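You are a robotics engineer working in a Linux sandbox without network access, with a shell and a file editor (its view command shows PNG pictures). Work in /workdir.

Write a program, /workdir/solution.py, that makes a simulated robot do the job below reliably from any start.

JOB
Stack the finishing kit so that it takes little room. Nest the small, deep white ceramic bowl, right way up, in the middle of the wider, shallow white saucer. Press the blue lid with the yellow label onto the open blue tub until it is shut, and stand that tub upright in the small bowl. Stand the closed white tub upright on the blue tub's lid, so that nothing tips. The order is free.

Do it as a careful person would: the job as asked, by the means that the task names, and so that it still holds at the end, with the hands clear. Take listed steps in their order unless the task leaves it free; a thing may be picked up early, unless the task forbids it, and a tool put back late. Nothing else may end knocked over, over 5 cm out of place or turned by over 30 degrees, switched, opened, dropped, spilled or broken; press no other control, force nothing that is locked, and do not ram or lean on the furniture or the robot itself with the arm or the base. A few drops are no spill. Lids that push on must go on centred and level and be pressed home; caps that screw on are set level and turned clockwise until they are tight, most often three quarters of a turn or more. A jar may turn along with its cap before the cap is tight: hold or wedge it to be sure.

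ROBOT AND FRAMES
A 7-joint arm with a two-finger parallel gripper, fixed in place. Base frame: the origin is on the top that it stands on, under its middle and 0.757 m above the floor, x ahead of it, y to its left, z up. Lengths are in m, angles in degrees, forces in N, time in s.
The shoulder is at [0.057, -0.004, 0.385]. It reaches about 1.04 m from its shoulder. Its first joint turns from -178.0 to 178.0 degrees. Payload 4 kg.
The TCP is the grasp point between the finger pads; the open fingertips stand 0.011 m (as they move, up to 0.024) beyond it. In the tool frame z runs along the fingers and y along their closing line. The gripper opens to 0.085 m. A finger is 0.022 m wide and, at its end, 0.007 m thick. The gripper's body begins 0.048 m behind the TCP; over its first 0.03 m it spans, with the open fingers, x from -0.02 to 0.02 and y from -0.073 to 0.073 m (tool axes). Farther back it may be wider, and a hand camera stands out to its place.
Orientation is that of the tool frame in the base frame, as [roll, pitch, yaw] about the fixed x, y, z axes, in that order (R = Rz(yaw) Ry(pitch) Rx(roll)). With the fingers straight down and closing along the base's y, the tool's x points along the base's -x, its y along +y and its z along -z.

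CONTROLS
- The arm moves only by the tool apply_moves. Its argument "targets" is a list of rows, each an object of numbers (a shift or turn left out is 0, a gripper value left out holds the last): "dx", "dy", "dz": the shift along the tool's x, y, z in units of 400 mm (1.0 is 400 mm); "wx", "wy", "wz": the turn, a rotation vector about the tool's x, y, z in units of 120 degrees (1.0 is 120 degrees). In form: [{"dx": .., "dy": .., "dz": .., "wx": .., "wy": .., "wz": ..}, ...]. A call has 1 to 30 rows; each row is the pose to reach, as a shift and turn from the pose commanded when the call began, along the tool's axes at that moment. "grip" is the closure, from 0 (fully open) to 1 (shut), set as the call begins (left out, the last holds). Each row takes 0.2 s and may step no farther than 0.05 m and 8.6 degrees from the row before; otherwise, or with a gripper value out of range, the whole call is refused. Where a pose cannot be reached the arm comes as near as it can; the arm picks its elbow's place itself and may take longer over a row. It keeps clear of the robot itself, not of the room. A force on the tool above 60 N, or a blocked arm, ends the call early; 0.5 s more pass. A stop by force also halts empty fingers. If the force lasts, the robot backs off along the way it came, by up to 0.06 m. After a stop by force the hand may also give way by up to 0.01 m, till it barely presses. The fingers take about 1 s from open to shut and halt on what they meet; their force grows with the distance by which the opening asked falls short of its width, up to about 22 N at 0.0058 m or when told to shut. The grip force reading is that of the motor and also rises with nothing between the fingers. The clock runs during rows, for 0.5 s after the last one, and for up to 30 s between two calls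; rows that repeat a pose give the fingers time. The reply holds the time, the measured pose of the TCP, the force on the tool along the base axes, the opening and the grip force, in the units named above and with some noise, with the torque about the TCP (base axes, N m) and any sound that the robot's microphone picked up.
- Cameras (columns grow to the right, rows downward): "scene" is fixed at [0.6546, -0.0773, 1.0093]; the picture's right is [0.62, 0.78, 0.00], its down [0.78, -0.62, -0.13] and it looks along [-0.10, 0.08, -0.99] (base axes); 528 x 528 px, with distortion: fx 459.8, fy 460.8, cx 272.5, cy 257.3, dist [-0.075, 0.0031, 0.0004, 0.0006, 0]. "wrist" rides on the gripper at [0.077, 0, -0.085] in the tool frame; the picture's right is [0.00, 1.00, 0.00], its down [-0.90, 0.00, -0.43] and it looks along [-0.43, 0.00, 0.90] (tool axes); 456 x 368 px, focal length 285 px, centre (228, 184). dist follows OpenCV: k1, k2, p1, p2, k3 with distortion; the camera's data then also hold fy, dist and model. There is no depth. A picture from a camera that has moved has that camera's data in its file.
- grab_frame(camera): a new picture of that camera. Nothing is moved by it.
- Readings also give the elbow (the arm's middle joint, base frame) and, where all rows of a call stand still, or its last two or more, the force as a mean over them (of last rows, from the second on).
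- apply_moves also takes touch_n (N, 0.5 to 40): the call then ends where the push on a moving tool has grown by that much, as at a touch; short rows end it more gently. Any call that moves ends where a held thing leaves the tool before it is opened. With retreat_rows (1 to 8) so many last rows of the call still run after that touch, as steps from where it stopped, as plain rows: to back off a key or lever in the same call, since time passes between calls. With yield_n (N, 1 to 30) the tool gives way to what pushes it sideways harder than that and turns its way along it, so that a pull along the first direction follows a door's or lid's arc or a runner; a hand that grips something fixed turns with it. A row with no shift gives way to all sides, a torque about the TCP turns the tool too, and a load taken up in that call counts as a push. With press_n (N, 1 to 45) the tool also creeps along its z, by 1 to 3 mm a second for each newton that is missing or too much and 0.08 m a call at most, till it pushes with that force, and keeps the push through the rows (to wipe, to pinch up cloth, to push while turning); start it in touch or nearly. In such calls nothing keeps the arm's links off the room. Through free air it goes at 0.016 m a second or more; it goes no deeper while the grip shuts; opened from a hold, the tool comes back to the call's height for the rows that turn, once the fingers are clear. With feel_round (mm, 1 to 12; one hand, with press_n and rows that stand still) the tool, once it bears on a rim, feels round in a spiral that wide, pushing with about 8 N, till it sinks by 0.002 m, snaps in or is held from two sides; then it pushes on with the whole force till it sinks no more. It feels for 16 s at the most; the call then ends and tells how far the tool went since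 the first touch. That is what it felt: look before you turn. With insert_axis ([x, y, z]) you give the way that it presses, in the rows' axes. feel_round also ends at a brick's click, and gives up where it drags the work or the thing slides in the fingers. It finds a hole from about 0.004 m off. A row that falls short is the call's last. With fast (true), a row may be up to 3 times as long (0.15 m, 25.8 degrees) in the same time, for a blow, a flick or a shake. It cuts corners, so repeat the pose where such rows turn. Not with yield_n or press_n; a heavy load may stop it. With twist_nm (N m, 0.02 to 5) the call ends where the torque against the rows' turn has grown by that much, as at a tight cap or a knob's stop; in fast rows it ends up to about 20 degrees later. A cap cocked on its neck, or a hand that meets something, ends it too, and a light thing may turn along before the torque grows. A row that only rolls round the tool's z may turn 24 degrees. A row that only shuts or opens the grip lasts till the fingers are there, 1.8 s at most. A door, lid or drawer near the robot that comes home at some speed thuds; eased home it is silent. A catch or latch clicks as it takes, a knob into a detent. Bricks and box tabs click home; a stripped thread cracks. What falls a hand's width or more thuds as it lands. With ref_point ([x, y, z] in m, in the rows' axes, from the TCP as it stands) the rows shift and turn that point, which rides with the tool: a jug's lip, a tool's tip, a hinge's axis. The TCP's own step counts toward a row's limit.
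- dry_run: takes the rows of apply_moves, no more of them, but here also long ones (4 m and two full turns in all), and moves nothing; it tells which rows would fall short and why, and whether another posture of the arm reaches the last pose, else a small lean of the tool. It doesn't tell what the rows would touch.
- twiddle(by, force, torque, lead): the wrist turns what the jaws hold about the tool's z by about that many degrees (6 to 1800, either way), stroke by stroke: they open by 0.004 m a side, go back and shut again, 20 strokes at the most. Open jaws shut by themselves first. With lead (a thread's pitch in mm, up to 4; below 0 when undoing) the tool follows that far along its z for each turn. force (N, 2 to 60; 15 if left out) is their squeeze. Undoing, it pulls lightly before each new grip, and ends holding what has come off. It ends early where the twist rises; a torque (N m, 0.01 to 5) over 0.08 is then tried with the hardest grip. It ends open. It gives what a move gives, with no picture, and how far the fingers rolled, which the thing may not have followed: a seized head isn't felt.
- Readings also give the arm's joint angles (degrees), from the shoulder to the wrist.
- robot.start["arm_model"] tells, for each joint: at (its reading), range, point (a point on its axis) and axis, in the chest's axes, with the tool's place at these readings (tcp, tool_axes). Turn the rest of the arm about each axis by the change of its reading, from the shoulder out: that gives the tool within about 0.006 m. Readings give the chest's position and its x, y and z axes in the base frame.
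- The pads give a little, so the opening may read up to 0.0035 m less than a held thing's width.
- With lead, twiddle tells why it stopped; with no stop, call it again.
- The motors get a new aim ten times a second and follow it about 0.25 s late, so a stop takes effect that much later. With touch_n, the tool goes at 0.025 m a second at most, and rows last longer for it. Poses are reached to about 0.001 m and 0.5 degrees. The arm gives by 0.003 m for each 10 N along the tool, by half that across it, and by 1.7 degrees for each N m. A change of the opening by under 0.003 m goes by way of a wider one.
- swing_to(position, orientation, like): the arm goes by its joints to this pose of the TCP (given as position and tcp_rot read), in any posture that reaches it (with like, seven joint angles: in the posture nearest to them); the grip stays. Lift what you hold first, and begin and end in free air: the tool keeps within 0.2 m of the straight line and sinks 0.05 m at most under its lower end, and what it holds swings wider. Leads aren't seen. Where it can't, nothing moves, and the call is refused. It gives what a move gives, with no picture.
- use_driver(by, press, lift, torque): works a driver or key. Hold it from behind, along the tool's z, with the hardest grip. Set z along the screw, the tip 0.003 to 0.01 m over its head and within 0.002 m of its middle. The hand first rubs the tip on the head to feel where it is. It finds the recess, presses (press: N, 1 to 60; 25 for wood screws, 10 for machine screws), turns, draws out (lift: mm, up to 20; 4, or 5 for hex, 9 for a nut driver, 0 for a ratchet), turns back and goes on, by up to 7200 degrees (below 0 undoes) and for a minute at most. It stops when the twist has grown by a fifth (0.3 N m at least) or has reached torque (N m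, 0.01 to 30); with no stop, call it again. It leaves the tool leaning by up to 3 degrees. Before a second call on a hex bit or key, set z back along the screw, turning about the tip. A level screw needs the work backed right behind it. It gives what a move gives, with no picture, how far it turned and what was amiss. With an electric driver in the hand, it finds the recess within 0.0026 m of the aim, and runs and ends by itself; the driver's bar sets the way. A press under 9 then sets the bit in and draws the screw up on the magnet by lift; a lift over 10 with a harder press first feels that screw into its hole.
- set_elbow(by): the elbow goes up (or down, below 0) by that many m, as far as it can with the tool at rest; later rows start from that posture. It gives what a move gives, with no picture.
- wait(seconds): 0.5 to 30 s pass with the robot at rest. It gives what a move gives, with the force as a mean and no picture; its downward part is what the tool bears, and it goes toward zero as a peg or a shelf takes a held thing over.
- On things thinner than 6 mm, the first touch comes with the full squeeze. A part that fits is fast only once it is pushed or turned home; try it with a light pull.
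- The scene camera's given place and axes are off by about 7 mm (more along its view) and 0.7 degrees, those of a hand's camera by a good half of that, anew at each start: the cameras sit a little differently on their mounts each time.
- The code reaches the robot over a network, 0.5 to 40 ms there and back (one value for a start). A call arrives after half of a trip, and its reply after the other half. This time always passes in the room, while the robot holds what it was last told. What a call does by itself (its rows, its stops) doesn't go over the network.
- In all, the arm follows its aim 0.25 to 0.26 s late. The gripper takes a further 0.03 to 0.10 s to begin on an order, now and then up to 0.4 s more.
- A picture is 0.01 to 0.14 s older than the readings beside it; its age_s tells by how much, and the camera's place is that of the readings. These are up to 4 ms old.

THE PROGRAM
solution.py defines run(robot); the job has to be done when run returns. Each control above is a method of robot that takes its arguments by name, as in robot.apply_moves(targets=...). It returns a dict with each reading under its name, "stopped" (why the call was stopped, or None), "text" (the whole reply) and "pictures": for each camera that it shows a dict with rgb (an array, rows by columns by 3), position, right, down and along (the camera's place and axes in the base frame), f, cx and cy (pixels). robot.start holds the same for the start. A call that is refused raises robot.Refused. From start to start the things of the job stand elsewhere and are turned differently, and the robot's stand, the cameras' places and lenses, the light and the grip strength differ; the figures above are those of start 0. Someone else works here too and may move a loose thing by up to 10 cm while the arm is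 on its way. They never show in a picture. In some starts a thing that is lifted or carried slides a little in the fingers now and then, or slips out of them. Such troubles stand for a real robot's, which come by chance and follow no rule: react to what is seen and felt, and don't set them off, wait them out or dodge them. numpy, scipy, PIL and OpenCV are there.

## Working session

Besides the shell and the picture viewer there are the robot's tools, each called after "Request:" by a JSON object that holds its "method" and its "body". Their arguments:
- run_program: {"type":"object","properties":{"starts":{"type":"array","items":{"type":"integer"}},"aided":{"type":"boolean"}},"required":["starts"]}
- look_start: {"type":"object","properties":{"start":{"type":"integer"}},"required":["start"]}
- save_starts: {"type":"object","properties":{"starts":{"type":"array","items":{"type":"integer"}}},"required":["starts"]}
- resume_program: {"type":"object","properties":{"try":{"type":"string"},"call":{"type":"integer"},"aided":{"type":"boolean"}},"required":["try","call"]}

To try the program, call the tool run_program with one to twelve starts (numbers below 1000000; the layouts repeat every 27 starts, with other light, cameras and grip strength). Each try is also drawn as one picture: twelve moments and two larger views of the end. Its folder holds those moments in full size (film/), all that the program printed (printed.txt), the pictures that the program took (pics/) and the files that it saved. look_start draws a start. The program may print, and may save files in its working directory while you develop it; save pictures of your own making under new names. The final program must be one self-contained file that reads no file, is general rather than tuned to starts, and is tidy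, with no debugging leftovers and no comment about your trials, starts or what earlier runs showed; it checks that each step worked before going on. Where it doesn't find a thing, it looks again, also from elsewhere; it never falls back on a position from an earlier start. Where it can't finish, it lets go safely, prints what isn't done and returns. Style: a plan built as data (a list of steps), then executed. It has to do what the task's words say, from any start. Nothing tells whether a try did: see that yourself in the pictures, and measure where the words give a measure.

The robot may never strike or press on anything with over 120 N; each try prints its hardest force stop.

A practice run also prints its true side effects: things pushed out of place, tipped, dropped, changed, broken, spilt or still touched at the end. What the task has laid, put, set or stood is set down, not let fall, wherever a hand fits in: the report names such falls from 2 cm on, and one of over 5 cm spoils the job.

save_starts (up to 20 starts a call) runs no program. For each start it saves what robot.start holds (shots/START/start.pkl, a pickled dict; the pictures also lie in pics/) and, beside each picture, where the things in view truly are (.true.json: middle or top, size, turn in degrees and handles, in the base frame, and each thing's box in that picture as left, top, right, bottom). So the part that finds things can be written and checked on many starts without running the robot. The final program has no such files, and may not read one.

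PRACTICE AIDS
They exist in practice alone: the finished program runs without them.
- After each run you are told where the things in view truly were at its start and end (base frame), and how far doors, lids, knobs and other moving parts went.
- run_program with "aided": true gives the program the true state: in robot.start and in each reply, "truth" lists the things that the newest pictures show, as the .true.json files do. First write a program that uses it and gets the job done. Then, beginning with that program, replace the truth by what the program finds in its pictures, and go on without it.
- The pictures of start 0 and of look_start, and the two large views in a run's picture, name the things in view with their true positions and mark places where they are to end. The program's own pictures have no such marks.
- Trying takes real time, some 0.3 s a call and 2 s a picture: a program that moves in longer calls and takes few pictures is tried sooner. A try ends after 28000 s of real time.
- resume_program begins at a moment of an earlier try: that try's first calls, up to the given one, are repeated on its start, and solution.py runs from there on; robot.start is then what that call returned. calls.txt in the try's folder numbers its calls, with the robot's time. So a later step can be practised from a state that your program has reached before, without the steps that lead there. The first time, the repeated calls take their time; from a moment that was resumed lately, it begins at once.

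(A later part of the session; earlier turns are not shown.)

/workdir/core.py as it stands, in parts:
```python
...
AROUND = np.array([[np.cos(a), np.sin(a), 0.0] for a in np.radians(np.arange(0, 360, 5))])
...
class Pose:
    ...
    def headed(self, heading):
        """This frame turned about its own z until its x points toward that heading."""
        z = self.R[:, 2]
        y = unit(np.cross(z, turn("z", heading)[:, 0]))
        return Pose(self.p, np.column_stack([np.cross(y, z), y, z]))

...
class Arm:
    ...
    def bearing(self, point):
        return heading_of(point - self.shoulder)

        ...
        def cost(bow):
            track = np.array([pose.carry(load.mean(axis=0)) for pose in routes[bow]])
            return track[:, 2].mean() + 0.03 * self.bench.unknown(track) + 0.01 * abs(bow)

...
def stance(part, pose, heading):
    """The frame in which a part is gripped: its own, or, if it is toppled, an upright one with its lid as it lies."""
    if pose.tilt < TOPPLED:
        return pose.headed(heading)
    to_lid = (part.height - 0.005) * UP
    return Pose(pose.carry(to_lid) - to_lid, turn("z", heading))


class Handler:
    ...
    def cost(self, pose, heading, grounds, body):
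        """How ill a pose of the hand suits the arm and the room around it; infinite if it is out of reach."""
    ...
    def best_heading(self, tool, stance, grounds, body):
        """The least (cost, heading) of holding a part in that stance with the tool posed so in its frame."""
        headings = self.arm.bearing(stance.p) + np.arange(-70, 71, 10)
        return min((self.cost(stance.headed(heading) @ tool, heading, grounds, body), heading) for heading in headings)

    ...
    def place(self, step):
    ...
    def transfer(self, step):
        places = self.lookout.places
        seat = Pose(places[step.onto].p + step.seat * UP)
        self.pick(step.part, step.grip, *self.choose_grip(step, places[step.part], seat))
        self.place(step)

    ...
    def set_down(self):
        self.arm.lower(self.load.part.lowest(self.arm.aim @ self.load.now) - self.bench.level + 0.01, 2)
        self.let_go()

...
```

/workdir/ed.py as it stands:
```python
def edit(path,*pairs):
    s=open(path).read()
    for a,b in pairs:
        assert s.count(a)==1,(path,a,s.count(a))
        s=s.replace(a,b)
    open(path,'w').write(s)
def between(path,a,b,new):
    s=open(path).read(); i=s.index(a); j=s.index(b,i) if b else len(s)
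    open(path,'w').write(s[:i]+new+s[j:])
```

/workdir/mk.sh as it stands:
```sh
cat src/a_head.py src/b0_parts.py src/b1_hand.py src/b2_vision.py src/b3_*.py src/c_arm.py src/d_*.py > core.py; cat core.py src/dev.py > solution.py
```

```bash
cd /workdir && cat src/b2_vision.py src/b3_relief.py
```

```text
# ---------------------------------------------------------------- pictures

def colour_logs(rgb):
    red, green, blue = np.log(rgb.astype(np.float32) + 6).transpose(2, 0, 1)
    return np.dstack([(red + green + blue) / 3, blue - red, green - red])


def wood_colour(rgb):
    """The commonest colour that is warm enough to be the bench's wood, and the share of the picture that has it."""
    logs = colour_logs(rgb)[::2, ::2].reshape(-1, 3)
    warm = logs[(logs[:, 0] > 3.5) & (np.abs(logs[:, 1] + 0.75) < 0.37) & (np.abs(logs[:, 2] + 0.29) < 0.13)]
    if len(warm) == 0:
        return np.array([4.5, -0.7, -0.27]), 0.0
    return np.median(warm, axis=0), len(warm) / len(logs)


class Picture:
    """One picture with its camera, and a mask of what the hand hides in it."""

    def __init__(self, data, wood, mount=np.zeros(6)):
        self.wood, self.colours = wood, (colour_logs(data["rgb"]) - wood).astype(np.float32)
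        axes = Rotation.from_matrix(np.column_stack([data["right"], data["down"], data["along"]]))
        self.nominal = Pose(data["position"], axes.as_matrix())
        self.camera = self.nominal.nudged(mount)
        self.focal = np.array([data["f"], data.get("fy", data["f"])])
        self.middle = np.array([data["cx"], data["cy"]]) - 0.5
        self.distortion = data.get("dist", np.zeros(5))
        self.clear = np.ones(self.colours.shape[:2], np.float32)

    def project(self, points, camera=None):
        local = (camera or self.camera).inverse().carry(points)
        depth = np.maximum(local[..., 2], 0.005)
        x, y = np.clip(local[..., 0] / depth, -1.8, 1.8), np.clip(local[..., 1] / depth, -1.8, 1.8)
        k1, k2, p1, p2, k3 = self.distortion
        rr = x * x + y * y
        gain = np.maximum(1 + rr * (k1 + rr * (k2 + rr * k3)), 0.7)
        bent = [x * gain + 2 * p1 * x * y + p2 * (rr + 2 * x * x), y * gain + 2 * p2 * x * y + p1 * (rr + 2 * y * y)]
        return np.stack(bent, axis=-1) * self.focal + self.middle

    def hide(self, points):
        """Masks the convex body that these points span."""
        hull = cv2.convexHull(np.round(self.project(points)).astype(np.int32))
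        cv2.fillConvexPoly(self.clear, hull, 0)

    def hide_fingers(self, tool, opening):
        for box in hand_boxes(opening)[:8]:
            self.hide(tool.carry(np.array(list(itertools.product(*box)))))
        self.clear[-14:] = 0  # the palm

    def sample(self, pixels):
        """The colours at a grid of pixels, and which of them are in clear view."""
        pixels = pixels.astype(np.float32)
        colours = cv2.remap(self.colours, pixels, None, cv2.INTER_CUBIC, borderMode=cv2.BORDER_REPLICATE)
        return colours, cv2.remap(self.clear, pixels, None, cv2.INTER_LINEAR) > 0.99

    def grain(self, height):
        """The length that a pixel spans on a level plane at that height."""
        return (self.camera.p[2] - height) / max(-self.camera.R[2, 2], 0.6) / self.focal[0]

    def level_grid(self, height, cell, heading=0.0):
        """A square grid on a level plane, around the place where the camera's axis meets it."""
        axis = self.camera.R[:, 2]
        middle = self.camera.p + axis * (self.camera.p[2] - height) / max(-axis[2], 0.6)
        half = 0.55 * len(self.clear[0]) * self.grain(height)
        u, v = np.meshgrid(*[np.arange(-half, half, cell)] * 2)
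        return np.dstack([u, v, 0 * u]) @ turn("z", heading).T + [middle[0], middle[1], height]


# ---------------------------------------------------------------- finding and measuring round parts

TOPPLED = 25  # the tilt from which a part has to be turned upright before it can be used


@dataclass
class Sighting:
    """Where a part was seen, and how much of its edge bore that out."""
    pose: Pose
    support: float  # the share of the edge in view that was found
    in_view: float  # the share of the edge that was in view


def ring_match(shade, seen, radius):
    """For each cell, how much of a circle of that radius around it has the shade stepping outward by one."""
    shade = cv2.GaussianBlur(shade, (0, 0), 0.6)
    slope_x, slope_y = (cv2.Sobel(shade, cv2.CV_32F, *order, scale=0.4) for order in ((1, 0), (0, 1)))
    found, in_view = np.zeros_like(shade), np.zeros_like(shade)
    for x, y, _ in AROUND[::2]:
        step = np.clip(x * slope_x + y * slope_y - 0.7 * np.abs(x * slope_y - y * slope_x), 0, 1) * seen
        shift = np.float32([[1, 0, -x * radius], [0, 1, -y * radius]])
        found += cv2.warpAffine(step, shift, shade.shape[::-1])
        in_view += cv2.warpAffine(seen, shift, shade.shape[::-1])
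    return found / np.maximum(in_view, 0.6 * len(AROUND[::2]))


def hue_match(colours, wood, hue, latitude=1.0):
    """For each cell, how like a hue its colour is; glare clips the red, so bright things may look greener."""
    lightness, blue, green = colours.transpose(2, 0, 1)
    glare = np.clip(0.5 * (lightness + wood[0] - 4.9), 0, 0.15)
    greener = green - hue[1] - np.clip(green - hue[1], 0, glare)
    return np.exp(-np.maximum(np.hypot((blue - green - hue[0]) / 0.14, greener / 0.06) / latitude - 1, 0))


def candidates(picture, part, foot_height):
    """The likeliest places of an upright part in a picture, as (score, foot), the best first."""
    edge = part.edges[0]
    radius, rise = edge.radius, edge.heights[-1]
    if picture.camera.p[2] < foot_height + rise + 0.04:
        return []
    cell = max(picture.grain(foot_height + rise), radius / 22)
    grid = picture.level_grid(foot_height + rise, cell)
    colours, clear = picture.sample(picture.project(grid))
    seen = cv2.erode(clear.astype(np.float32), np.ones((3, 3)))
    size = (2 * int(0.55 * radius / cell) + 1,) * 2
    faces = cv2.blur(colours * seen[..., None], size) / (cv2.blur(seen, size)[..., None] + 1e-3)
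    score = ring_match(colours @ np.float32(edge.shade) / edge.step, seen, radius / cell)
    score *= hue_match(faces, picture.wood, part.face)
    peaks = np.argwhere((score == ndimage.maximum_filter(score, size)) & (score > 0.2))
    ranked = sorted(peaks, key=lambda peak: -score[tuple(peak)])[:3]
    return [(float(score[tuple(peak)]), grid[tuple(peak)] - rise * UP) for peak in ranked]


def blocked(drum, points, eye):
    """Which of the lines of sight through some points pass through a drum as well."""
    rays = points - eye
    ends = np.sort([(height - eye[2]) / (rays[:, 2] + 1e-9) for height in drum.heights], axis=0)
    nearest = np.clip(-rays[:, :2] @ eye[:2] / np.sum(rays[:, :2] ** 2, axis=1), *ends)
    return np.linalg.norm(eye[:2] + nearest[:, None] * rays[:, :2], axis=1) < drum.radius + 0.0005


def outline(part, edge, eye):
    """The points of an edge that show to an eye, and the edge's direction at each, all in the part's own frame."""
    points, along = edge.points, np.tile(np.cross(UP, AROUND), (len(edge.heights), 1))
    facing = AROUND @ eye - edge.radius
    if len(edge.heights) == 1:
        shows = (edge.wall * facing < 0.1 * eye[2]) & (unit(eye - edge.heights[0] * UP)[2] > 0.3)
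        return points[shows], along[shows]
    bottom, top = edge.heights
    shows = np.r_[(facing > 0) != (eye[2] < bottom), (facing > 0) != (eye[2] > top)]
    flanks = [edge.radius * outward + height * UP for outward in AROUND[(facing > 0) != np.roll(facing > 0, 1)]
              for height in np.arange(bottom + 0.001, top, 0.002) if abs(unit(eye)[2]) < 0.8]
    points, along = np.vstack([points[shows], *flanks]), np.vstack([along[shows], *[UP] * len(flanks)])
    for other in part.drums:
        if other is not edge:
            clear = ~blocked(other, points, eye)
            points, along = points[clear], along[clear]
    return points, along


def trace(picture, part, pose, reach):
    """Looks for a part's edges within reach (pixels) of where the pose puts them.

    Gives, for each spot found, its point on the part, its pixel, the pixel direction across the edge and the edge's
    number, and then how many spots were in view and how many were looked for.
    """
    spots, in_view, wanted = [np.zeros((0, 8))], 0, 0
    offsets = np.arange(-reach - 1, reach + 1.01, 0.25)
    for number, edge in enumerate(part.edges + (part.body if pose.tilt > TOPPLED else ())):
        points, along = outline(part, edge, pose.inverse().carry(picture.camera.p))
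        if len(points) == 0:
            continue
        pixels, middle = (picture.project(pose.carry(where)) for where in (points, np.mean(edge.heights) * UP))
        across = (picture.project(pose.carry(points + 1e-4 * along)) - pixels) @ [[0, 1], [-1, 0]]
        across /= np.copysign(np.linalg.norm(across, axis=1), np.sum(across * (pixels - middle), axis=1))[:, None]
        colours, clear = picture.sample(pixels[:, None] + offsets[:, None] * across[:, None])
        shade = colours @ np.float32(edge.shade) / edge.step
        steps = ndimage.gaussian_filter1d(shade[:, 8:] - shade[:, :-8], 1.5, axis=1)
        best = np.argmax(np.minimum(steps, 1.5 + 0.2 * steps) - 0.3 * (offsets[4:-4] / reach) ** 2, axis=1)
        best = np.clip(best, 1, steps.shape[1] - 2)
        before, peak, after = (steps[np.arange(len(best)), best + k] for k in (-1, 0, 1))
        fine = np.clip(0.5 * (after - before) / np.maximum(2 * peak - before - after, 1e-6), -3, 3)
        place = pixels + (offsets[4:-4][best] + 0.25 * fine)[:, None] * across
        visible = clear[:, len(offsets) // 2 - 6:len(offsets) // 2 + 7].all(axis=1)
        found = visible & (peak > 0.3) & (np.abs(fine) < 3)
        spots.append(np.column_stack([points, place, across, np.full(len(points), number)])[found])
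        in_view, wanted = in_view + visible.sum(), wanted + len(points)
    return np.vstack(spots), in_view, max(wanted, 1)


def misses(picture, spots, pose, swells, camera=None):
    """By how many pixels a pose misses each traced spot, if blur shifts each edge by its swell."""
    offsets = picture.project(pose.carry(spots[:, :3]), camera) - spots[:, 3:5]
    return np.sum(offsets * spots[:, 5:7], axis=1) + swells[spots[:, 7].astype(int)]


def soften(missed):
    """Lessens the weight of spots that were traced on something else."""
    return 0.5 * np.arcsinh(missed / 0.5)


def measure(pictures, part, guess, drift=0.05, play=0.0, lean=0.0, blur=0.3):
    """Fits a part's edges in some pictures.

    Drift, play and lean tell how unsure its place, height and tilt are, and blur by how many pixels edges may swell.
    """
    spread = np.array([drift, drift, play, np.radians(lean), np.radians(lean)]) + 1e-5

    def posed(values):
        return guess.nudged(np.r_[values[:5] * spread, 0])

    def missed(values):
        pose, swells = posed(values), 4 * blur * np.tanh(values[5:] / 4)
        return [misses(picture, spots, pose, swells) for picture, (spots, _, _) in zip(pictures, traces)]

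    def errors(values):
        return np.r_[soften(np.concatenate(missed(values))), values]

    values = np.zeros(5 + len(part.edges + part.body))
    for reach in (6, 3, 2):
        traces = [trace(picture, part, posed(values), reach) for picture in pictures]
        values = least_squares(errors, values, x_scale="jac", max_nfev=30).x
    shares = [(np.sum(np.abs(miss) < 0.6 + 0.0004 / picture.grain(guess.p[2])) / max(in_view, 1), in_view / wanted)
              for picture, miss, (_, in_view, wanted) in zip(pictures, missed(values), traces)]
    return Sighting(posed(values), *np.min(shares, axis=0))


def search(picture, part, foot_heights):
    """First guesses at the pose of an upright part that may stand anywhere in a picture, at one of those heights."""
    for height in dict.fromkeys(foot_heights):
        yield from (Pose(foot) for score, foot in candidates(picture, part, height)[:2] if score > 0.35)


def tipped(part, guess):
    """Guesses with the part tipped to each side about the middle of its top."""
    top = Pose(part.height * UP)
    return [guess @ top.nudged(np.r_[0, 0, 0, np.radians(22) * axis]) @ top.inverse() for axis in AROUND[::12]]


def toppled(picture, part, level):
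    """Guesses at the pose of a part that may lie any way up, from how its outline would fit the patches of its hues."""
    cell, middle = 0.002, part.height / 2 * UP
    grid = picture.level_grid(level + part.height, cell)
    colours, clear = picture.sample(picture.project(grid))
    like = np.maximum(hue_match(colours, picture.wood, part.skin, 1.8), hue_match(colours, picture.wood, part.face))

    def placed(tilt, heading):
        axes, inside = turn("z", heading) @ turn("y", tilt), np.zeros((41, 41), np.float32)
        for drum in part.drums:
            shadow = ((drum.points - middle) @ axes.T)[:, :2] / cell + 20
            cv2.fillConvexPoly(inside, cv2.convexHull(np.round(shadow).astype(np.int32)), 1)
        around = cv2.dilate(inside, np.ones((5, 5))) - inside
        score = cv2.filter2D(like * clear, -1, inside / inside.sum() - around / around.sum())
        return score.max(), Pose(grid.reshape(-1, 3)[score.argmax()] - axes @ middle, axes)

    for tilt in (180, 80, 45, 130):
        fits = [placed(tilt, heading) for heading in range(0, 360, 20 if tilt < 180 else 360)]
        yield from (pose for score, pose in sorted(fits, key=lambda fit: -fit[0])[:4] if score > 0.3)


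def sight(pictures, part, guesses, floor=-np.inf, **unsure):
    """The best fit of a part above some floor that any of the guesses leads to, or an empty sighting."""
    best = Sighting(None, 0.5, 1.0)
    for guess in guesses:
        sighting = measure(pictures, part, guess, **unsure)
        if sighting.in_view > 0.33 and sighting.support > best.support and part.lowest(sighting.pose) > floor:
            best = sighting
        if best.support > 0.9:
            break
    return best


def fit_mount(pictures, part, poses):
    """Finds how the hand camera truly sits, from pictures of one upright part with its pose as seen in each.

    Gives the camera's shift and turn on its mount, the part's foot, and the worst picture's miss in pixels.
    """
    traces = [trace(picture, part, pose, 3)[0] for picture, pose in zip(pictures, poses)]
    spread = np.array([0.004, 0.004, 0.006] + [0.007] * 3)

    def missed(values):
        return [misses(picture, spots, Pose(values[6:9]), swells, picture.nominal.nudged(values[:6]))
                for picture, spots, swells in zip(pictures, traces, values[9:].reshape(len(pictures), -1))]

    def errors(values):
        return np.r_[soften(np.concatenate(missed(values))), values[:6] / spread, values[9:] / 0.3]

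    start = np.r_[np.zeros(6), poses[0].p, np.zeros(len(pictures) * len(part.edges))]
    values = least_squares(errors, start, x_scale="jac").x
    return values[:6], values[6:9], max(np.median(np.abs(miss)) for miss in missed(values))


# ---------------------------------------------------------------- what stands on the bench

def line_up(left, right, mask):
    """The right view, shifted up or down by the bit of a pixel that lets the bench's grain meet in both."""
    slopes = np.column_stack([cv2.Sobel(left, cv2.CV_32F, *order, scale=0.125)[mask] for order in ((1, 0), (0, 1))])
    shift = np.zeros(2)

    def shifted(x, y):
        return cv2.warpAffine(right, np.float32([[1, 0, x], [0, 1, y]]), right.shape[::-1], flags=cv2.INTER_CUBIC)

    for _ in range(4):
        change = (shifted(*shift) - left)[mask]
        weighted = slopes.T / (1 + (change / 8) ** 2) / (1 + np.sum(slopes ** 2, axis=1) / 200)
        shift += np.linalg.solve(weighted @ slopes + np.eye(2), weighted @ change)
    return shifted(0, np.clip(shift[1], -1, 1))


def texture(picture, grid):
    """The fine pattern that a picture shows at a grid of points, and where that is in clear view."""
    colours, clear = picture.sample(picture.project(grid))
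    view = cv2.GaussianBlur(colours[..., 0], (0, 0), 0.7)
    pattern = 600 * (view - cv2.GaussianBlur(view, (0, 0), 2.5))
    return pattern * clear, cv2.erode(clear.astype(np.uint8), np.ones((9, 9))) > 0


def stereo_points(left, between, right, level):
    """Points on whatever shows in three pictures taken side by side: two to match, and one to bear the match out."""
    base = right.camera.p - left.camera.p
    cell, width = left.grain(level), np.hypot(*base[:2])
    grid = left.level_grid(level, cell, heading_of(base))
    (view, clear), (other, other_clear) = texture(left, grid), texture(right, grid)
    padded = [(np.pad(v, ((0, 0), (112, 48))) + 128).clip(0, 255).astype(np.uint8)
              for v in (view, line_up(view, other, clear & other_clear))]
    matcher = cv2.StereoSGBM_create(-48, 160, 5, P1=300, P2=2000, disp12MaxDiff=1, preFilterCap=63, uniquenessRatio=20,
                                    mode=cv2.STEREO_SGBM_MODE_HH)
    sixteenths = matcher.compute(*padded)[:, 112:-48]
    shifts = np.maximum(sixteenths / 16, -6) * cell
    points = grid + (shifts / (width + shifts))[..., None] * (left.camera.p - grid)
    third = texture(between, points)[0]
    likeness = cv2.blur(2 * view * third, (7, 7)) / (cv2.blur(view ** 2 + third ** 2, (7, 7)) + 1)
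    rows, columns = np.indices(view.shape)
    good = clear & other_clear & other_clear[rows, np.clip(columns - sixteenths // 16, 0, len(grid) - 1)]
    good &= (likeness > 0.4) | (points[..., 2] < level + 0.01)
    return points[cv2.filterSpeckles(np.where(good, sixteenths, -800), -800, 70, 16)[0] > -96]


class Bench:
    """The level of the bench's top, and a map of how high things stand above it."""
    CELL, SIZE = 0.005, 560

    def __init__(self):
        self.level = 0.0
        self.heights = np.zeros((self.SIZE, self.SIZE), np.float32)
        self.seen = np.zeros_like(self.heights)

    def cells(self, points):
        return tuple(np.clip(points[..., :2] / self.CELL + self.SIZE / 2, 0, self.SIZE - 1).astype(int).T)

    def disc(self, middle, radius):
        rows, columns = (np.indices(self.heights.shape) + 0.5 - self.SIZE / 2) * self.CELL
        return np.hypot(rows - middle[0], columns - middle[1]) < radius

    def record(self, points):
        """Gives each cell that was well seen the height of its fourth highest point."""
        cells = np.ravel_multi_index(self.cells(points), self.heights.shape)
        order = np.lexsort((-points[:, 2], cells))
        cells, first, count = np.unique(cells[order], return_index=True, return_counts=True)
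        self.heights.flat[cells[count >= 6]] = np.maximum(points[order[first[count >= 6] + 3], 2] - self.level, 0)
        self.seen.flat[cells[count >= 6]] = 1

    def unknown(self, points):
        """How much of the surroundings of some points has not been seen to be bench."""
        return 1 - float(np.mean(cv2.blur(self.seen, (15, 15))[self.cells(points)]))

    def take(self, part, pose):
        """Notes that a part no longer stands there."""
        disc = self.disc(part.middle(pose), part.radius + 0.012)
        self.heights[disc] = np.minimum(self.heights[disc], max(part.lowest(pose) - self.level, 0))

    def ground(self, margin, without=()):
        """The map with everything grown sideways by the margin, leaving out some (middle, radius) discs."""
        heights = self.heights.copy()
        for middle, radius in without:
            heights[self.disc(middle, radius)] = 0
        size = 2 * round(margin / self.CELL) + 1
        return self.level + cv2.dilate(heights, cv2.getStructuringElement(cv2.MORPH_ELLIPSE, (size, size)))

    def gap(self, ground, points):
        """The least height of some points above a ground map."""
        return float(np.min(points[:, 2] - ground[self.cells(points)]))
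```

```bash
cd /workdir && cat src/c_arm.py src/d_0_lookout.py
```

```text
# ---------------------------------------------------------------- the arm

UPPER_ARM, FOREARM, WRIST_TO_TCP = 0.4208, 0.3144, 0.3095
LEAST_SPAN, EASY_SPAN, FULL_SPAN = 0.27, 0.722, 0.7335  # from the shoulder to the wrist


class Arm:
    """Moves the tool and keeps track of the pose last commanded, from which all rows count."""

    def __init__(self, robot, bench):
        self.robot, self.bench, self.state = robot, bench, robot.start
        self.aim = self.pose
        self.snapped = False
        points = np.array(robot.start["arm_model"]["point"])
        chest = Pose(robot.start["chest position"], np.transpose(robot.start["chest axes"]))
        self.shoulder = chest.carry(np.array([points[0, 0], points[0, 1], points[1, 2]]))

    @property
    def pose(self):
        return Pose(self.state["position"], turn("xyz", self.state["tcp_rot"]))

    @property
    def opening(self):
        return max(self.state["grip_width"], 0.0)

    @property
    def twisted(self):
        """Whether the elbow has wandered off to the side or the wrist has flipped."""
        angles = self.state["joint angles"]
        return abs(angles[2]) > 50 or angles[5] < 0

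    def bearing(self, point):
        return heading_of(point - self.shoulder)

    def wrist(self, pose):
        """Where the wrist stands off the shoulder with the tool at that pose."""
        return pose.p - WRIST_TO_TCP * pose.R[:, 2] - self.shoulder

    def span(self, pose):
        return float(np.linalg.norm(self.wrist(pose)))

    def elbow(self, pose):
        """The same for the elbow, when it is as high as it can be."""
        span, outward = self.span(pose), unit(self.wrist(pose))
        along = min((UPPER_ARM ** 2 - FOREARM ** 2 + span ** 2) / (2 * span), UPPER_ARM)
        return along * outward + np.sqrt(UPPER_ARM ** 2 - along ** 2) * unit(UP - outward[2] * outward)

    def bend(self, pose):
        """By how much the wrist is then bent."""
        return np.degrees(np.arccos(np.clip(unit(self.wrist(pose) - self.elbow(pose)) @ pose.R[:, 2], -1, 1)))

    def reaches(self, pose, limit=FULL_SPAN):
        """Whether the arm gets there with its elbow up and some room to spare in the wrist."""
        return LEAST_SPAN < self.span(pose) < limit and self.bend(pose) < 105

    def _send(self, poses, **options):
        rows = []
        for pose in poses:
            row = np.r_[self.aim.R.T @ (pose.p - self.aim.p) / 0.4, self.aim.twist_to(pose) / 120]
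            rows.append(dict(zip(("dx", "dy", "dz", "wx", "wy", "wz"), row.tolist())))
        self.state = self.robot.apply_moves(targets=rows, **options)
        self.aim = poses[-1]
        self.snapped |= any(line.startswith("heard") and "snap" in line for line in self.state["text"].splitlines())

    def _halt(self):
        self.aim = self.pose
        raise Setback(f"a move ended early ({self.state['stopped'] or 'out of reach'})")

    def follow(self, path, pace):
        """Runs along a chain of poses through free air, starting and ending softly; pace is the top step per row."""
        path = [self.aim] + path
        marks = np.cumsum([0] + [max(np.linalg.norm(b.p - a.p) / pace, np.linalg.norm(a.twist_to(b)) / 8, 1e-6)
                                 for a, b in zip(path, path[1:])])
        count = int(np.ceil(marks[-1] * np.pi / 2)) + 1
        shares = (1 - np.cos(np.pi * np.arange(1, count) / count)) / 2
        places = np.interp(shares * marks[-1], marks, np.arange(len(path)))
        poses = [path[int(place)].toward(path[int(place) + 1], place % 1) for place in places] + path[-1:] * 3
        # A wrist that passes through straight throws the elbow aside and down, so such moves go in short stages.
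        bends = [self.bend(pose) for pose in poses]
        stage = 6 if min(bends) < 30 and np.ptp(bends) > 20 else 30
        for first in range(0, len(poses), stage):
            self._send(poses[first:first + stage])
            if self.state["stopped"] or np.linalg.norm(self.pose.p - self.aim.p) > 0.012:
                self._halt()
            sag = self.shoulder[2] + self.elbow(self.aim)[2] - self.state["elbow"][2]
            if stage < 30 and sag > 0.05:
                self.state = self.robot.set_elbow(by=float(sag))
        # A stop leaves the commanded pose only roughly known, so the readings pull it in bit by bit.
        self.aim = self.aim.toward(self.pose, 1.0 if np.linalg.norm(self.pose.p - self.aim.p) > 0.005 else 0.2)

    def route(self, goal, bow, ground, body, least_lift=0.0):
        """A way to a pose, bowed sideways by that much, that keeps some points of the tool frame above a ground map."""
        start = self.aim
        length = max(np.linalg.norm(goal.p - start.p), 0.003 * np.linalg.norm(start.twist_to(goal)))
        shares = np.linspace(0, 1, 2 + int(length / 0.01))
        aside = bow * np.cross(UP, goal.p - start.p)
        line = [self.in_span(start.toward(goal, share).shifted(aside * np.sin(np.pi * share))) for share in shares]
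        needs = np.array([max(-self.bench.gap(ground, pose.carry(body)), least_lift) for pose in line])
        needs[[0, -1]] = np.maximum(needs[[0, -1]], 0)
        lifts = np.max(needs - 0.8 * np.maximum(length * np.abs(shares[:, None] - shares) - 0.01, 0), axis=1)
        return [self.in_span(pose.shifted(lift * UP)) for pose, lift in zip(line, lifts)]

    def _take(self, route, pace):
        if route[0].p[2] > self.aim.p[2] + 0.008:
            self.rise(route[0].p[2] - self.aim.p[2])
        self.follow(route, pace)

    def travel(self, goal, margin=0.03):
        """Takes the empty hand to a pose, or above it, keeping that far above what stands on the bench."""
        self._take(self.route(goal, 0, self.bench.ground(0.015) + margin, hand_points(self.opening)), 0.04)

    def carry(self, goal, margin, load):
        """The same with a load, given as points of the tool frame: it stays low and goes around tall things."""
        ground, body = self.bench.ground(0.015) + margin, np.vstack([hand_points(self.opening), load])
        routes = {bow: self.route(goal, bow, ground, body, -np.inf) for bow in (0, -0.15, 0.15, -0.3, 0.3, -0.45, 0.45)}

        def cost(bow):
            track = np.array([pose.carry(load.mean(axis=0)) for pose in routes[bow]])
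            return track[:, 2].mean() + 0.03 * self.bench.unknown(track) + 0.01 * abs(bow)

        usable = [bow for bow in routes if bow == 0 or all(map(self.reaches, routes[bow]))]
        self._take(routes[min(usable, key=cost)], 0.025)

    def in_span(self, pose):
        """The pose, shifted toward the shoulder or away from it as far as the arm's span asks."""
        inward = unit((self.shoulder - pose.p) * [1, 1, 0])
        for _ in range(4):
            span = self.span(pose)
            pose = pose.shifted(inward * (span - np.clip(span, LEAST_SPAN + 1e-3, FULL_SPAN - 1e-4)))
        return pose

    def rise(self, height, pace=0.015, axis=UP):
        self.follow([self.in_span(self.aim.shifted(height * share * axis)) for share in (0.25, 0.5, 1)], pace)

    def stand_by(self, bearing):
        """Goes up, then by the joints to that bearing, ending with the elbow up and the wrist in mid-range."""
        goal = Pose(self.shoulder * [1, 1, 0] + turn("z", bearing) @ [0.5, 0, 0.38], hand_axes(bearing, 35))
        self.rise(max(goal.p[2] - self.aim.p[2], 0), 0.035)
        angles = Rotation.from_matrix(goal.R).as_euler("xyz", degrees=True)
        try:
            self.state = self.robot.swing_to(position=goal.p.tolist(), orientation=angles.tolist(),
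                                             like=[bearing, 30, 0, 90, 0, 50, 0])
            self.aim = self.pose
        except self.robot.Refused:
            self.travel(goal)

    def lower(self, depth, force, pace=0.0025, axis=UP):
        """Goes down an axis by at most that depth and tells whether it met that force on the way."""
        start = self.aim
        count = int(np.clip(np.ceil(depth / pace), 1, 28))
        poses = [start.shifted(-axis * depth * (row + 1) / count) for row in range(count)]
        self._send(poses + poses[-1:] * 2, touch_n=force)
        if self.state["stopped"] and "held thing" in self.state["stopped"]:
            self._halt()
        if self.state["stopped"]:
            self.aim = start.shifted(axis * min((self.pose.p - start.p) @ axis, 0))
        return bool(self.state["stopped"])

    def grip(self, opening):
        if opening == 0 or abs(opening - self.opening) > 0.002:
            self._send([self.aim] * 5, grip=float(np.clip(1 - opening / FULL_OPENING, 0, 1)))
            if self.state["stopped"]:
                self.aim = self.pose


# ---------------------------------------------------------------- looking

# Views for calibrating the hand camera: distance, lean, swing off the bearing, roll, the lid's place in the picture.
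CALIBRATION_VIEWS = ((0.18, 0, 0, 0, (0.0, -0.3)), (0.21, 20, 0, -75, (0.4, -0.2)), (0.22, 45, -45, 0, (-0.4, -0.2)),
                     (0.21, 50, 0, 0, (0.0, 0.0)), (0.22, 45, 45, 0, (0.4, -0.2)), (0.21, 20, 0, 75, (-0.4, -0.2)),
                     (0.29, 21, 0, 0, (0.0, -0.06)))
SURVEY_OFFSETS = (-0.025, -0.007, 0.025)
NEAR, FAR = 0.29, 0.42  # the distances from which to measure a part, and from which to search for it


class Lookout:
    """Finds the parts with the two cameras and remembers where each was last seen."""

    def __init__(self, robot, arm, bench):
        self.robot, self.arm, self.bench = robot, arm, bench
        self.mount, self.calibrated = np.zeros(6), False
        self.woods, self.views, self.handled = {}, [], set()
        scene = self.develop("scene", robot.start)
        self.work_area = scene.level_grid(bench.level, 0.02).mean(axis=(0, 1))
        self.places = {part: Pose(spot) for part in KIT for spot in self.scene_spots(scene, part)[:1]}

    def develop(self, camera, reply):
        data = reply["pictures"][camera]
        wood = wood_colour(data["rgb"])
        self.woods[camera] = max(wood, self.woods.get(camera, wood), key=lambda found: found[1])
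        return Picture(data, self.woods[camera][0], self.mount if camera == "wrist" else np.zeros(6))

    def picture(self, camera="wrist"):
        picture = self.develop(camera, self.robot.grab_frame(camera=camera))
        if camera == "wrist":
            picture.hide_fingers(self.arm.pose, self.arm.opening)
        return picture

    def scene_spots(self, scene, part):
        return [foot for _, foot in candidates(scene, part, self.bench.level)]

    def viewpoint(self, point, distance, lean=21, swing=0, roll=0, place=(0.0, -0.06)):
        """A tool pose from which the hand camera sees a point, leaning as near to the given lean as reach allows."""
        seen_at = CAMERA.carry(distance * unit(np.r_[place, 1]))
        for degrees in sorted(range(0, 66, 3), key=lambda other: abs(other - lean)):
            axes = hand_axes(self.arm.bearing(point) + swing, degrees) @ turn("z", roll)
            pose = Pose(point - axes @ seen_at, axes)
            if self.arm.reaches(pose, EASY_SPAN - 0.005):
                return pose
        return None

    def survey(self, point, distance):
        """Takes pictures side by side above a point and maps what stands around it; tells whether it got there."""
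        pose = self.viewpoint(point, distance)
        if pose is None:
            return False
        stops = [pose.shifted(offset * pose.R[:, 1]) for offset in SURVEY_OFFSETS]
        self.arm.travel(stops[0])
        if self.arm.twisted:
            self.arm.stand_by(self.arm.bearing(point))
            self.arm.travel(stops[0])
        self.arm.grip(FULL_OPENING)
        lift = (self.arm.aim.p[2] - pose.p[2]) * UP
        self.views = [self.picture()]
        for stop in stops[1:]:
            self.arm.follow([stop.shifted(lift)], 0.02)
            self.views.append(self.picture())
        self.bench.record(stereo_points(*self.views, self.bench.level))
        return True

    def spots(self, part):
        """Where to look for a part, and from how far: the likeliest places first, then all around."""
        last = self.places[part].p if part in self.places else self.work_area
        if part in self.places:
            yield last, NEAR
            yield last, FAR
        bearing = self.arm.bearing(last)
        self.arm.stand_by(bearing - 60 * np.sign(bearing + 1e-3))
        yield from ((spot, FAR) for spot in self.scene_spots(self.picture("scene"), part))
        yield from ((last * [1, 1, 0] + 0.25 * outward, FAR) for outward in AROUND[::12])

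    def recognise(self, part, foot_height):
        """The pose of a part that shows in the last survey, be it upright, askew or toppled."""
        level, first = self.bench.level, self.views[0]
        floor = level - (0.008 if self.calibrated else 0.03)
        guesses = list(search(first, part, (foot_height, level)))
        upright = sight(self.views, part, guesses, floor, play=0.004, lean=1.5)
        if upright.support < 0.9 and part in self.handled:
            others = itertools.chain(*(tipped(part, guess) for guess in guesses[:2]),
                                     toppled(first, part, level) if part.skin else ())
            askew = sight(self.views, part, others, floor, play=0.01, lean=10)
            if askew.support > max(upright.support + 0.05, 0.7) and askew.pose.tilt > 5:
                if askew.pose.tilt < 160 or part.lowest(askew.pose) > level + 0.004:
                    return askew.pose
                return measure(self.views, part, Pose([*askew.pose.p[:2], level + part.height], turn("x", 180))).pose
        if not upright.pose:
            return None
        x, y, z = upright.pose.p
        return measure(self.views, part, Pose([x, y, z if z > level + 0.003 else level])).pose

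    def locate(self, part):
        """Finds a part, measures it from straight above and maps its surroundings."""
        for spot, distance in self.spots(part):
            for _ in range(3):
                pose = self.survey(spot + part.height * UP, distance) and self.recognise(part, spot[2])
                if not pose:
                    break
                if apart(pose.p, spot) < 0.05 and distance == NEAR:
                    self.places[part] = pose
                    return pose
                spot, distance = pose.p, NEAR
        raise Impasse(f"the {part.name} was not found")

    def find_again(self, pictures, part):
        """The pose of a part if it shows in some pictures, at the height at which it was last seen."""
        was = self.places[part]
        unsure = dict(play=0.002, lean=2) if was.tilt > 5 else {}
        pose = sight(pictures, part, itertools.chain([was], search(pictures[0], part, [was.p[2]])), **unsure).pose
        self.places[part] = pose or was
        return pose

    def calibrate(self):
        """Finds how the hand camera sits on its mount, and the bench's level, by viewing the lid from all sides."""
        foot = self.locate(LID).p
        pictures, poses = [], []
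        for view in CALIBRATION_VIEWS:
            viewpoint = self.viewpoint(foot + LID.height * UP, *view)
            if viewpoint is None:
                continue
            self.arm.travel(viewpoint)
            picture = self.picture()
            pose = sight([picture], LID, search(picture, LID, [foot[2]]), play=0.01).pose
            if pose and apart(pose.p, foot) > 0.025:
                raise Setback("the lid moved while the camera was being calibrated")
            if pose:
                pictures.append(picture)
                poses.append(pose)
        if len(pictures) < 5:
            raise Setback("the lid was not seen from enough sides")
        mount, foot, worst_miss = fit_mount(pictures, LID, poses)
        if worst_miss > 0.7:
            raise Setback("the views of the lid disagree")
        self.mount, self.bench.level, self.places[LID], self.calibrated = mount, foot[2], Pose(foot), True
```

```bash
cd /workdir && cat src/d_1_handler.py src/d_2_plan.py
```

```text
# ---------------------------------------------------------------- picking and placing

HOVER = 0.035  # how far back along the fingers the hand stops for a first close look
PEEK = 0.052  # how far short of its seat a held part stops, so that both show in one picture
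CARRY = 0.012  # how high a held part passes over other things


@dataclass
class Load:
    """A part in the fingers."""
    part: Part
    grip: Grip
    origin: Pose  # where it was taken from
    held: Pose  # its frame in the tool's frame
    first_seen: Pose  # that frame as the camera saw it before the lift, to tell slides from the camera's own errors
    last_seen: Pose

    @property
    def now(self):
        return self.last_seen @ self.first_seen.inverse() @ self.held


def cheapest(choices, complaint):
    """What follows the cost in the least costly of some tuples."""
    cost, *choice = min(choices, key=lambda choice: choice[0], default=[np.inf])
    if cost == np.inf:
        raise Impasse(complaint)
    return choice


def stance(part, pose, heading):
    """The frame in which a part is gripped: its own, or, if it is toppled, an upright one with its lid as it lies."""
    if pose.tilt < TOPPLED:
        return pose.headed(heading)
    to_lid = (part.height - 0.005) * UP
    return Pose(pose.carry(to_lid) - to_lid, turn("z", heading))


class Handler:
    """Takes parts up and sets them down, looking before each move that depends on where a part is."""

    def __init__(self, arm, bench, lookout):
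        self.arm, self.bench, self.lookout = arm, bench, lookout
        self.load = None
        self.bad_grips = []

    @property
    def holding(self):
        return self.load is not None and self.arm.opening > self.load.grip.width - 0.003

    def cost(self, pose, heading, grounds, body):
        """How ill a pose of the hand suits the arm and the room around it; infinite if it is out of reach."""
        arm, back = self.arm, turn("z", heading) @ [-PEEK, 0, 0.03]
        swing = abs((heading - arm.bearing(pose.p) + 180) % 360 - 180)
        if swing > 150 or not all(arm.reaches(pose.shifted(shift)) for shift in (0, back, 0.02 * UP)):
            return np.inf
        points = pose.carry(body)
        tight, loose = (np.clip(-self.bench.gap(ground, points) - 0.002, 0, 0.03) for ground in grounds)
        strain = max(arm.span(pose) - EASY_SPAN, 0)
        tried = sum(apart(pose.p, bad.p) < 0.02 and pose.R[:, 1] @ bad.R[:, 1] > 0.9 for bad in self.bad_grips)
        return 600 * tight + 100 * loose + 150 * strain + 3 * tried + swing / 100

    def best_heading(self, tool, stance, grounds, body):
        """The least (cost, heading) of holding a part in that stance with the tool posed so in its frame."""
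        headings = self.arm.bearing(stance.p) + np.arange(-70, 71, 10)
        return min((self.cost(stance.headed(heading) @ tool, heading, grounds, body), heading) for heading in headings)

    def grounds(self, point):
        """Ground maps with a tight and a loose margin, without the parts that stand at that point."""
        discs = [(part.middle(pose), part.radius + 0.010) for part, pose in self.lookout.places.items()]
        return [self.bench.ground(margin, [disc for disc in discs if apart(disc[0], point) < 0.02])
                for margin in (0.005, 0.02)]

    def choose_grip(self, step, source, seat):
        """The tool's pose in the part's frame and the heading at the source that suit both ends of the move best."""
        body, grounds = hand_points(step.grip.wide), (self.grounds(source.p), self.grounds(seat.p))
        choices = []
        for lean in range(0, 68, 3):
            for tool in step.grip.poses(step.part, lean):
                here, there = (self.best_heading(tool, *end, body) for end in zip((source, seat), grounds))
                choices.append((here[0] + there[0] + lean / 40, tool, here[1]))
        return cheapest(choices, f"the {step.part.name} or its place is out of reach")

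    def relook(self, part, slack):
        """Checks that a part is still within slack of its place, notes where exactly, and gives the picture."""
        was, picture = self.lookout.places[part], self.lookout.picture()
        too_low = picture.camera.p[2] < part.middle(was)[2] + 0.035
        pose = was if too_low else self.lookout.find_again([picture], part)
        if not pose or apart(pose.p, was.p) > slack:
            raise Setback(f"the {part.name} is not where it was")
        return picture

    def pick(self, part, grip, tool, heading):
        """Takes a part up, with the tool posed so in the part's stance at that heading."""
        arm, places = self.arm, self.lookout.places

        def grip_pose(above):
            return stance(part, places[part], heading) @ Pose(above * UP) @ tool

        arm.grip(grip.wide)
        arm.travel(grip_pose(0.02).shifted(HOVER * (0.3 * UP - grip_pose(0).R[:, 2])), margin=0.02)
        self.relook(part, 0.01)
        self.bad_grips.append(grip_pose(0))  # until it has proved good
        self.lookout.handled.add(part)
        arm.follow([grip_pose(grip.depth + 0.012)], 0.012)
        self.relook(part, 0.003)
        axis = stance(part, places[part], heading).R[:, 2]
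        touched = arm.lower((arm.aim.p - grip_pose(0).p) @ axis, 3, axis=axis)
        if touched and (arm.pose.p - grip_pose(0).p) @ axis > 0.002:
            raise Setback(f"the fingers met something on the way down to the {part.name}")
        self.relook(part, 0.003)
        arm.grip(0)
        if abs(arm.opening - grip.width) > 0.003:
            raise Setback(f"the fingers did not close on the {part.name}")
        self.load = self.inspect_grip(part, grip, heading)
        self.bad_grips.pop()
        self.bench.take(part, self.load.origin)
        arm.rise(CARRY, 0.006)

    def inspect_grip(self, part, grip, heading):
        """Measures how a part sits between the fingers that have just closed on it."""
        picture, to_tool = self.relook(part, 0.008), self.arm.pose.inverse()
        origin = self.lookout.places[part]
        if origin.tilt < TOPPLED:
            origin = origin.headed(heading)
        seen = to_tool @ measure([picture], part, origin, **grip.slippage).pose
        return Load(part, grip, origin, to_tool @ origin, seen, seen)

    def carry(self, goal):
        """Takes the held part to a pose, or above it if something is in the way."""
        load = self.load
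        self.arm.carry(goal @ load.now.inverse(), max(CARRY, load.grip.depth), load.now.carry(load.part.hull))

    def peek(self, onto):
        """Measures in one picture how the held part sits in the fingers, and gives the pose of what it goes onto."""
        load, picture = self.load, self.lookout.picture()
        expected = self.arm.pose @ load.last_seen
        slid = [expected.shifted(-slide * UP) for slide in np.arange(0, load.grip.depth + 0.003, 0.003)]
        askew = [pose.nudged([slide, 0, 0, 0, 0, 0]) for pose in slid for slide in (-0.004, 0.004)]
        seen = (sight([picture], load.part, slid, **load.grip.slippage).pose
                or sight([picture], load.part, askew, drift=0.002, play=0.004, lean=6, blur=0).pose)
        if not seen:
            raise Setback(f"the {load.part.name} has shifted in the fingers")
        load.last_seen = self.arm.pose.inverse() @ seen
        picture.hide(seen.carry(1.05 * load.part.hull))
        return self.lookout.find_again([picture], onto)

    def place(self, step):
        for _ in range(6):
            target = self.lookout.places[step.onto].p
            cost, heading = self.best_heading(self.load.now.inverse(), Pose(target + step.seat * UP),
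                                              self.grounds(target), hand_points(step.grip.wide))
            if cost == np.inf:
                raise Setback(f"the {step.onto.name} is out of reach with this grip")
            axes = turn("z", heading)
            self.carry(Pose(target + axes @ [-PEEK, 0, step.onto.height + CARRY], axes))
            seen = self.peek(step.onto)
            if not seen or apart(seen.p, target) > 0.02:
                raise Setback(f"the {step.onto.name} is not where it was")
            if apart(seen.p, target) < 0.004 and self.seat(step, Pose(seen.p + step.seat * UP, axes)):
                self.let_go()
                return
        raise Setback(f"the {step.part.name} would not go into place")

    def seat(self, step, goal):
        """Lowers the held part onto its seat and presses it if need be; lifts it clear again unless it goes home."""
        arm, final = self.arm, goal @ self.load.now.inverse()
        above = max((arm.aim @ self.load.now).p[2] - goal.p[2], step.onto.height + 0.008 - step.seat)
        arm.follow([final.shifted(above * UP)], 0.015)
        home = arm.lower(above + step.slack + 0.001, 2) and abs(arm.pose.p[2] - final.p[2]) < step.slack
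        for force in step.press:
            if home and not arm.snapped:
                arm.lower(force * 0.0015, force, 0.001)
        if (home and not step.press) or (step.press and arm.snapped):
            return True
        arm.rise(final.p[2] + above - arm.aim.p[2], 0.008)
        return False

    def transfer(self, step):
        places = self.lookout.places
        seat = Pose(places[step.onto].p + step.seat * UP)
        self.pick(step.part, step.grip, *self.choose_grip(step, places[step.part], seat))
        self.place(step)

    def free_spot(self, part):
        """The nearest place to a part where the bench has been seen to be clear of everything else."""
        bench, places = self.bench, self.lookout.places
        middle = np.r_[part.middle(places[part])[:2], bench.level]
        ground = bench.ground(0.045, [(middle, part.radius + 0.012)])

        def cost(spot):
            crowded = any(apart(spot, places[other].p) < other.radius + 0.05 for other in places if other is not part)
            return crowded - 30 * bench.gap(ground, spot[None]) + bench.unknown(spot[None]) + apart(spot, middle)

        return min((middle + step * way for step in np.arange(0, 0.17, 0.02) for way in AROUND[::4]), key=cost)

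    def rightings(self, part, grip, spot):
        """Each way to grip a toppled part and turn it upright, or by 110 degrees: (cost, tool, heading, end pose)."""
        lying, body = self.lookout.places[part], hand_points(grip.wide)
        grounds = self.grounds(part.middle(lying)), self.grounds(spot.p)
        for heading in heading_of(lying.R[:, 2]) + np.arange(0, 360, 30 if lying.tilt > 175 else 180):
            start = stance(part, lying, heading)
            for sense in (1, -1) if lying.tilt > 175 else (np.sign(start.R[:, 0] @ lying.R[:, 2]),):
                angle = sense * min(lying.tilt, 110)
                end = Pose(0 * UP, turn("y", -angle) @ start.R.T @ lying.R)
                end = end.shifted(-part.lowest(end) * UP)
                for lean in range(-42, 63, 4):
                    tool = grip.poses(part, lean)[0]
                    here = self.cost(start @ tool, heading, grounds[0], body) + abs(lean) / 40
                    if here < np.inf and -53 < lean + angle < 69:
                        there, facing = self.best_heading(end @ lying.inverse() @ start @ tool, spot, grounds[1], body)
                        yield here + there, tool, heading, facing, spot.headed(facing) @ end

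    def right(self, part, grip):
        """Sets a toppled part down on a free spot, upright or so that it tips that way or onto its side."""
        lying = self.lookout.places[part]
        on_its_side = 60 < lying.tilt < 120 and part.lowest(lying) < self.bench.level + 0.006
        grip = replace(grip, depth=0.018 if on_its_side else 0.0085)
        choices = self.rightings(part, grip, Pose(self.free_spot(part)))
        tool, heading, facing, end = cheapest(choices, f"the toppled {part.name} is out of reach")
        self.pick(part, grip, tool, heading)
        self.carry(Pose(end.p + (CARRY + part.radius) * UP, turn("z", facing - heading) @ lying.R))
        self.carry(end.shifted(CARRY * UP))
        self.set_down()

    def set_down(self):
        self.arm.lower(self.load.part.lowest(self.arm.aim @ self.load.now) - self.bench.level + 0.01, 2)
        self.let_go()

    def let_go(self):
        """Opens the fingers a little and draws them up along the walls that they held."""
        load, self.load = self.load, None
        self.lookout.places[load.part] = Pose((self.arm.pose @ load.now).p)
        self.arm.grip(load.grip.width + 0.007)
        closing = self.arm.aim.R[:, 1]
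        self.arm.rise(0.06, 0.01, unit(UP - closing[2] * closing))

    def clear_hand(self):
        """Puts back whatever is still held, or notes where it was lost, and leaves the hand open and clear."""
        arm, load = self.arm, self.load
        if self.holding:
            with contextlib.suppress(Setback):
                self.carry(load.origin.shifted(CARRY * UP))
        if self.holding:
            self.set_down()
            return
        if load:
            self.load = None
            self.lookout.places[load.part] = Pose([*(arm.pose @ load.now).p[:2], self.bench.level])
        arm.grip(min(arm.opening + 0.012, FULL_OPENING))
        arm.rise(0.06, 0.01)


# ---------------------------------------------------------------- the plan

@dataclass(frozen=True)
class Step:
    """One part goes onto another."""
    task: str
    part: Part
    grip: Grip
    onto: Part
    seat: float  # how far its foot ends above the foot of that other part
    height: float  # and how far above the bench
    within: Part = None  # the part in whose middle it must show afterwards
    leeway: float = 0.004  # how far off that middle it may be
    slack: float = 0.005  # how far off its seat the first touch may come
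    press: tuple = ()  # the forces to try in turn until it snaps home
    makes: Part = None  # what the two parts are from then on


PLAN = [
    Step("nest the small bowl in the saucer", BOWL, Grip(0.013, 0.013, 0.0045, 0.022, rim=0.0405, slope=13.5, sway=3),
         onto=SAUCER, seat=0.008, height=0.008, within=SAUCER),
    Step("press the lid onto the blue tub", LID, Grip(0.0085, 0.010, 0.048, 0.058),
         onto=OPEN_TUB, seat=0.0165, height=0.015, slack=0.0028, press=(18, 28), makes=SHUT_TUB),
    Step("stand the blue tub in the bowl", SHUT_TUB, Grip(0.009, 0.010, 0.048, 0.058),
         onto=BOWL, seat=0.008, height=0.016, within=BOWL),
    Step("stand the white tub on the blue tub", WHITE_TUB, Grip(0.018, 0.010, 0.048, 0.058),
         onto=SHUT_TUB, seat=0.025, height=0.041, within=BOWL, leeway=0.006),
]
MOST_ATTEMPTS = 26


class Job:
    """Works through a plan, checking each step by sight before it goes on."""

    def __init__(self, robot, plan):
        self.bench = Bench()
        self.arm = Arm(robot, self.bench)
        self.lookout = Lookout(robot, self.arm, self.bench)
        self.handler = Handler(self.arm, self.bench, self.lookout)
        self.plan, self.pending = plan, list(plan)

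    def is_done(self, step):
        pose = self.lookout.locate(step.part)
        if abs(pose.p[2] - self.bench.level - step.height) > 0.004 or pose.tilt > 5:
            return False
        self.lookout.places[step.part] = Pose([*pose.p[:2], self.bench.level + step.height])
        if step.makes:
            return self.arm.snapped
        around = step.within in self.lookout.places and self.lookout.find_again(self.lookout.views, step.within)
        return bool(around) and apart(pose.p, around.p) < step.leeway

    def advance(self):
        """Strikes the next step off if it is done, goes back if what it builds on is amiss, and else carries it out."""
        step, places = self.pending[0], self.lookout.places
        if self.is_done(step):
            self.pending.pop(0)
            if step.makes:
                places[step.makes] = Pose(places.pop(step.part).p - step.height * UP)
            return
        pose = places[step.part]
        if pose.tilt > TOPPLED:
            self.handler.right(step.part, step.grip)
            return
        covered = (step.onto in places and pose.p[2] > self.bench.level + 0.003
                   and apart(pose.p, places[step.onto].p) < step.part.radius + step.onto.radius)
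        if not covered:
            base = next((earlier for earlier in self.plan if earlier.part is step.onto), None)
            if base is None:
                self.lookout.locate(step.onto)
            elif not self.is_done(base):
                self.pending.insert(0, base)
                return
        self.handler.transfer(step)

    def work(self):
        self.arm.stand_by(self.arm.bearing(self.lookout.work_area))
        upset = False
        for _ in range(MOST_ATTEMPTS):
            try:
                if upset:
                    self.handler.clear_hand()
                upset = False
                if not self.lookout.calibrated:
                    self.lookout.calibrate()
                self.advance()
            except (Setback, self.arm.robot.Refused) as setback:
                print(f"Trying again: {setback}.")
                upset = True
            if not self.pending:
                return
        raise Impasse("too many attempts have failed")


def run(robot):
    job = Job(robot, PLAN)
    try:
        job.work()
    except Exception as reason:  # whatever ends the work, the hand still has to let go safely
        print(f"Giving up: {reason}.")
        with contextlib.suppress(Setback, robot.Refused):
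            job.handler.clear_hand()
    for step in job.pending:
        print(f"Not done: {step.task}.")
```

```bash
cd /workdir && cp -r src src_v3 && python3 - <<'E'
from ed import *
edit('src/d_1_handler.py',
("""    def best_heading(self, tool, stance, grounds, body):
        \"\"\"The least (cost, heading) of holding a part in that stance with the tool posed so in its frame.\"\"\"
        headings = self.arm.bearing(stance.p) + np.arange(-70, 71, 10)
        return min((self.cost(stance.headed(heading) @ tool, heading, grounds, body), heading) for heading in headings)
""",
"""    def best_heading(self, tool, frame, grounds, body):
        \"\"\"The least (cost, heading) of holding a part with the tool posed so in that frame, turned to the heading.\"\"\"
        headings = self.arm.bearing(frame.p) + np.arange(-70, 71, 10)
        return min((self.cost(frame.headed(heading) @ tool, heading, grounds, body), heading) for heading in headings)
"""),
("""        return min((middle + step * way for step in np.arange(0, 0.17, 0.02) for way in AROUND[::4]), key=cost)""",
"""        return min((middle + far * way for far in np.arange(0, 0.17, 0.02) for way in AROUND[::4]), key=cost)"""),
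("""    def place(self, step):
""","""    def place(self, step):
        \"\"\"Takes the held part to what it goes onto, looks at both, seats it and lets go.\"\"\"
"""),
("""    def transfer(self, step):
""","""    def transfer(self, step):
        \"\"\"Carries a step out, from the places at which its two parts were last seen.\"\"\"
"""),
("""    def set_down(self):
""","""    def set_down(self):
        \"\"\"Lowers the held part until it touches, and lets go.\"\"\"
"""))
E
sh mk.sh && cp core.py solution.py && python3 -c "import solution" && awk 'length>120' solution.py | head; wc solution.py
```

```text
 1258  7464 61926 solution.py
```

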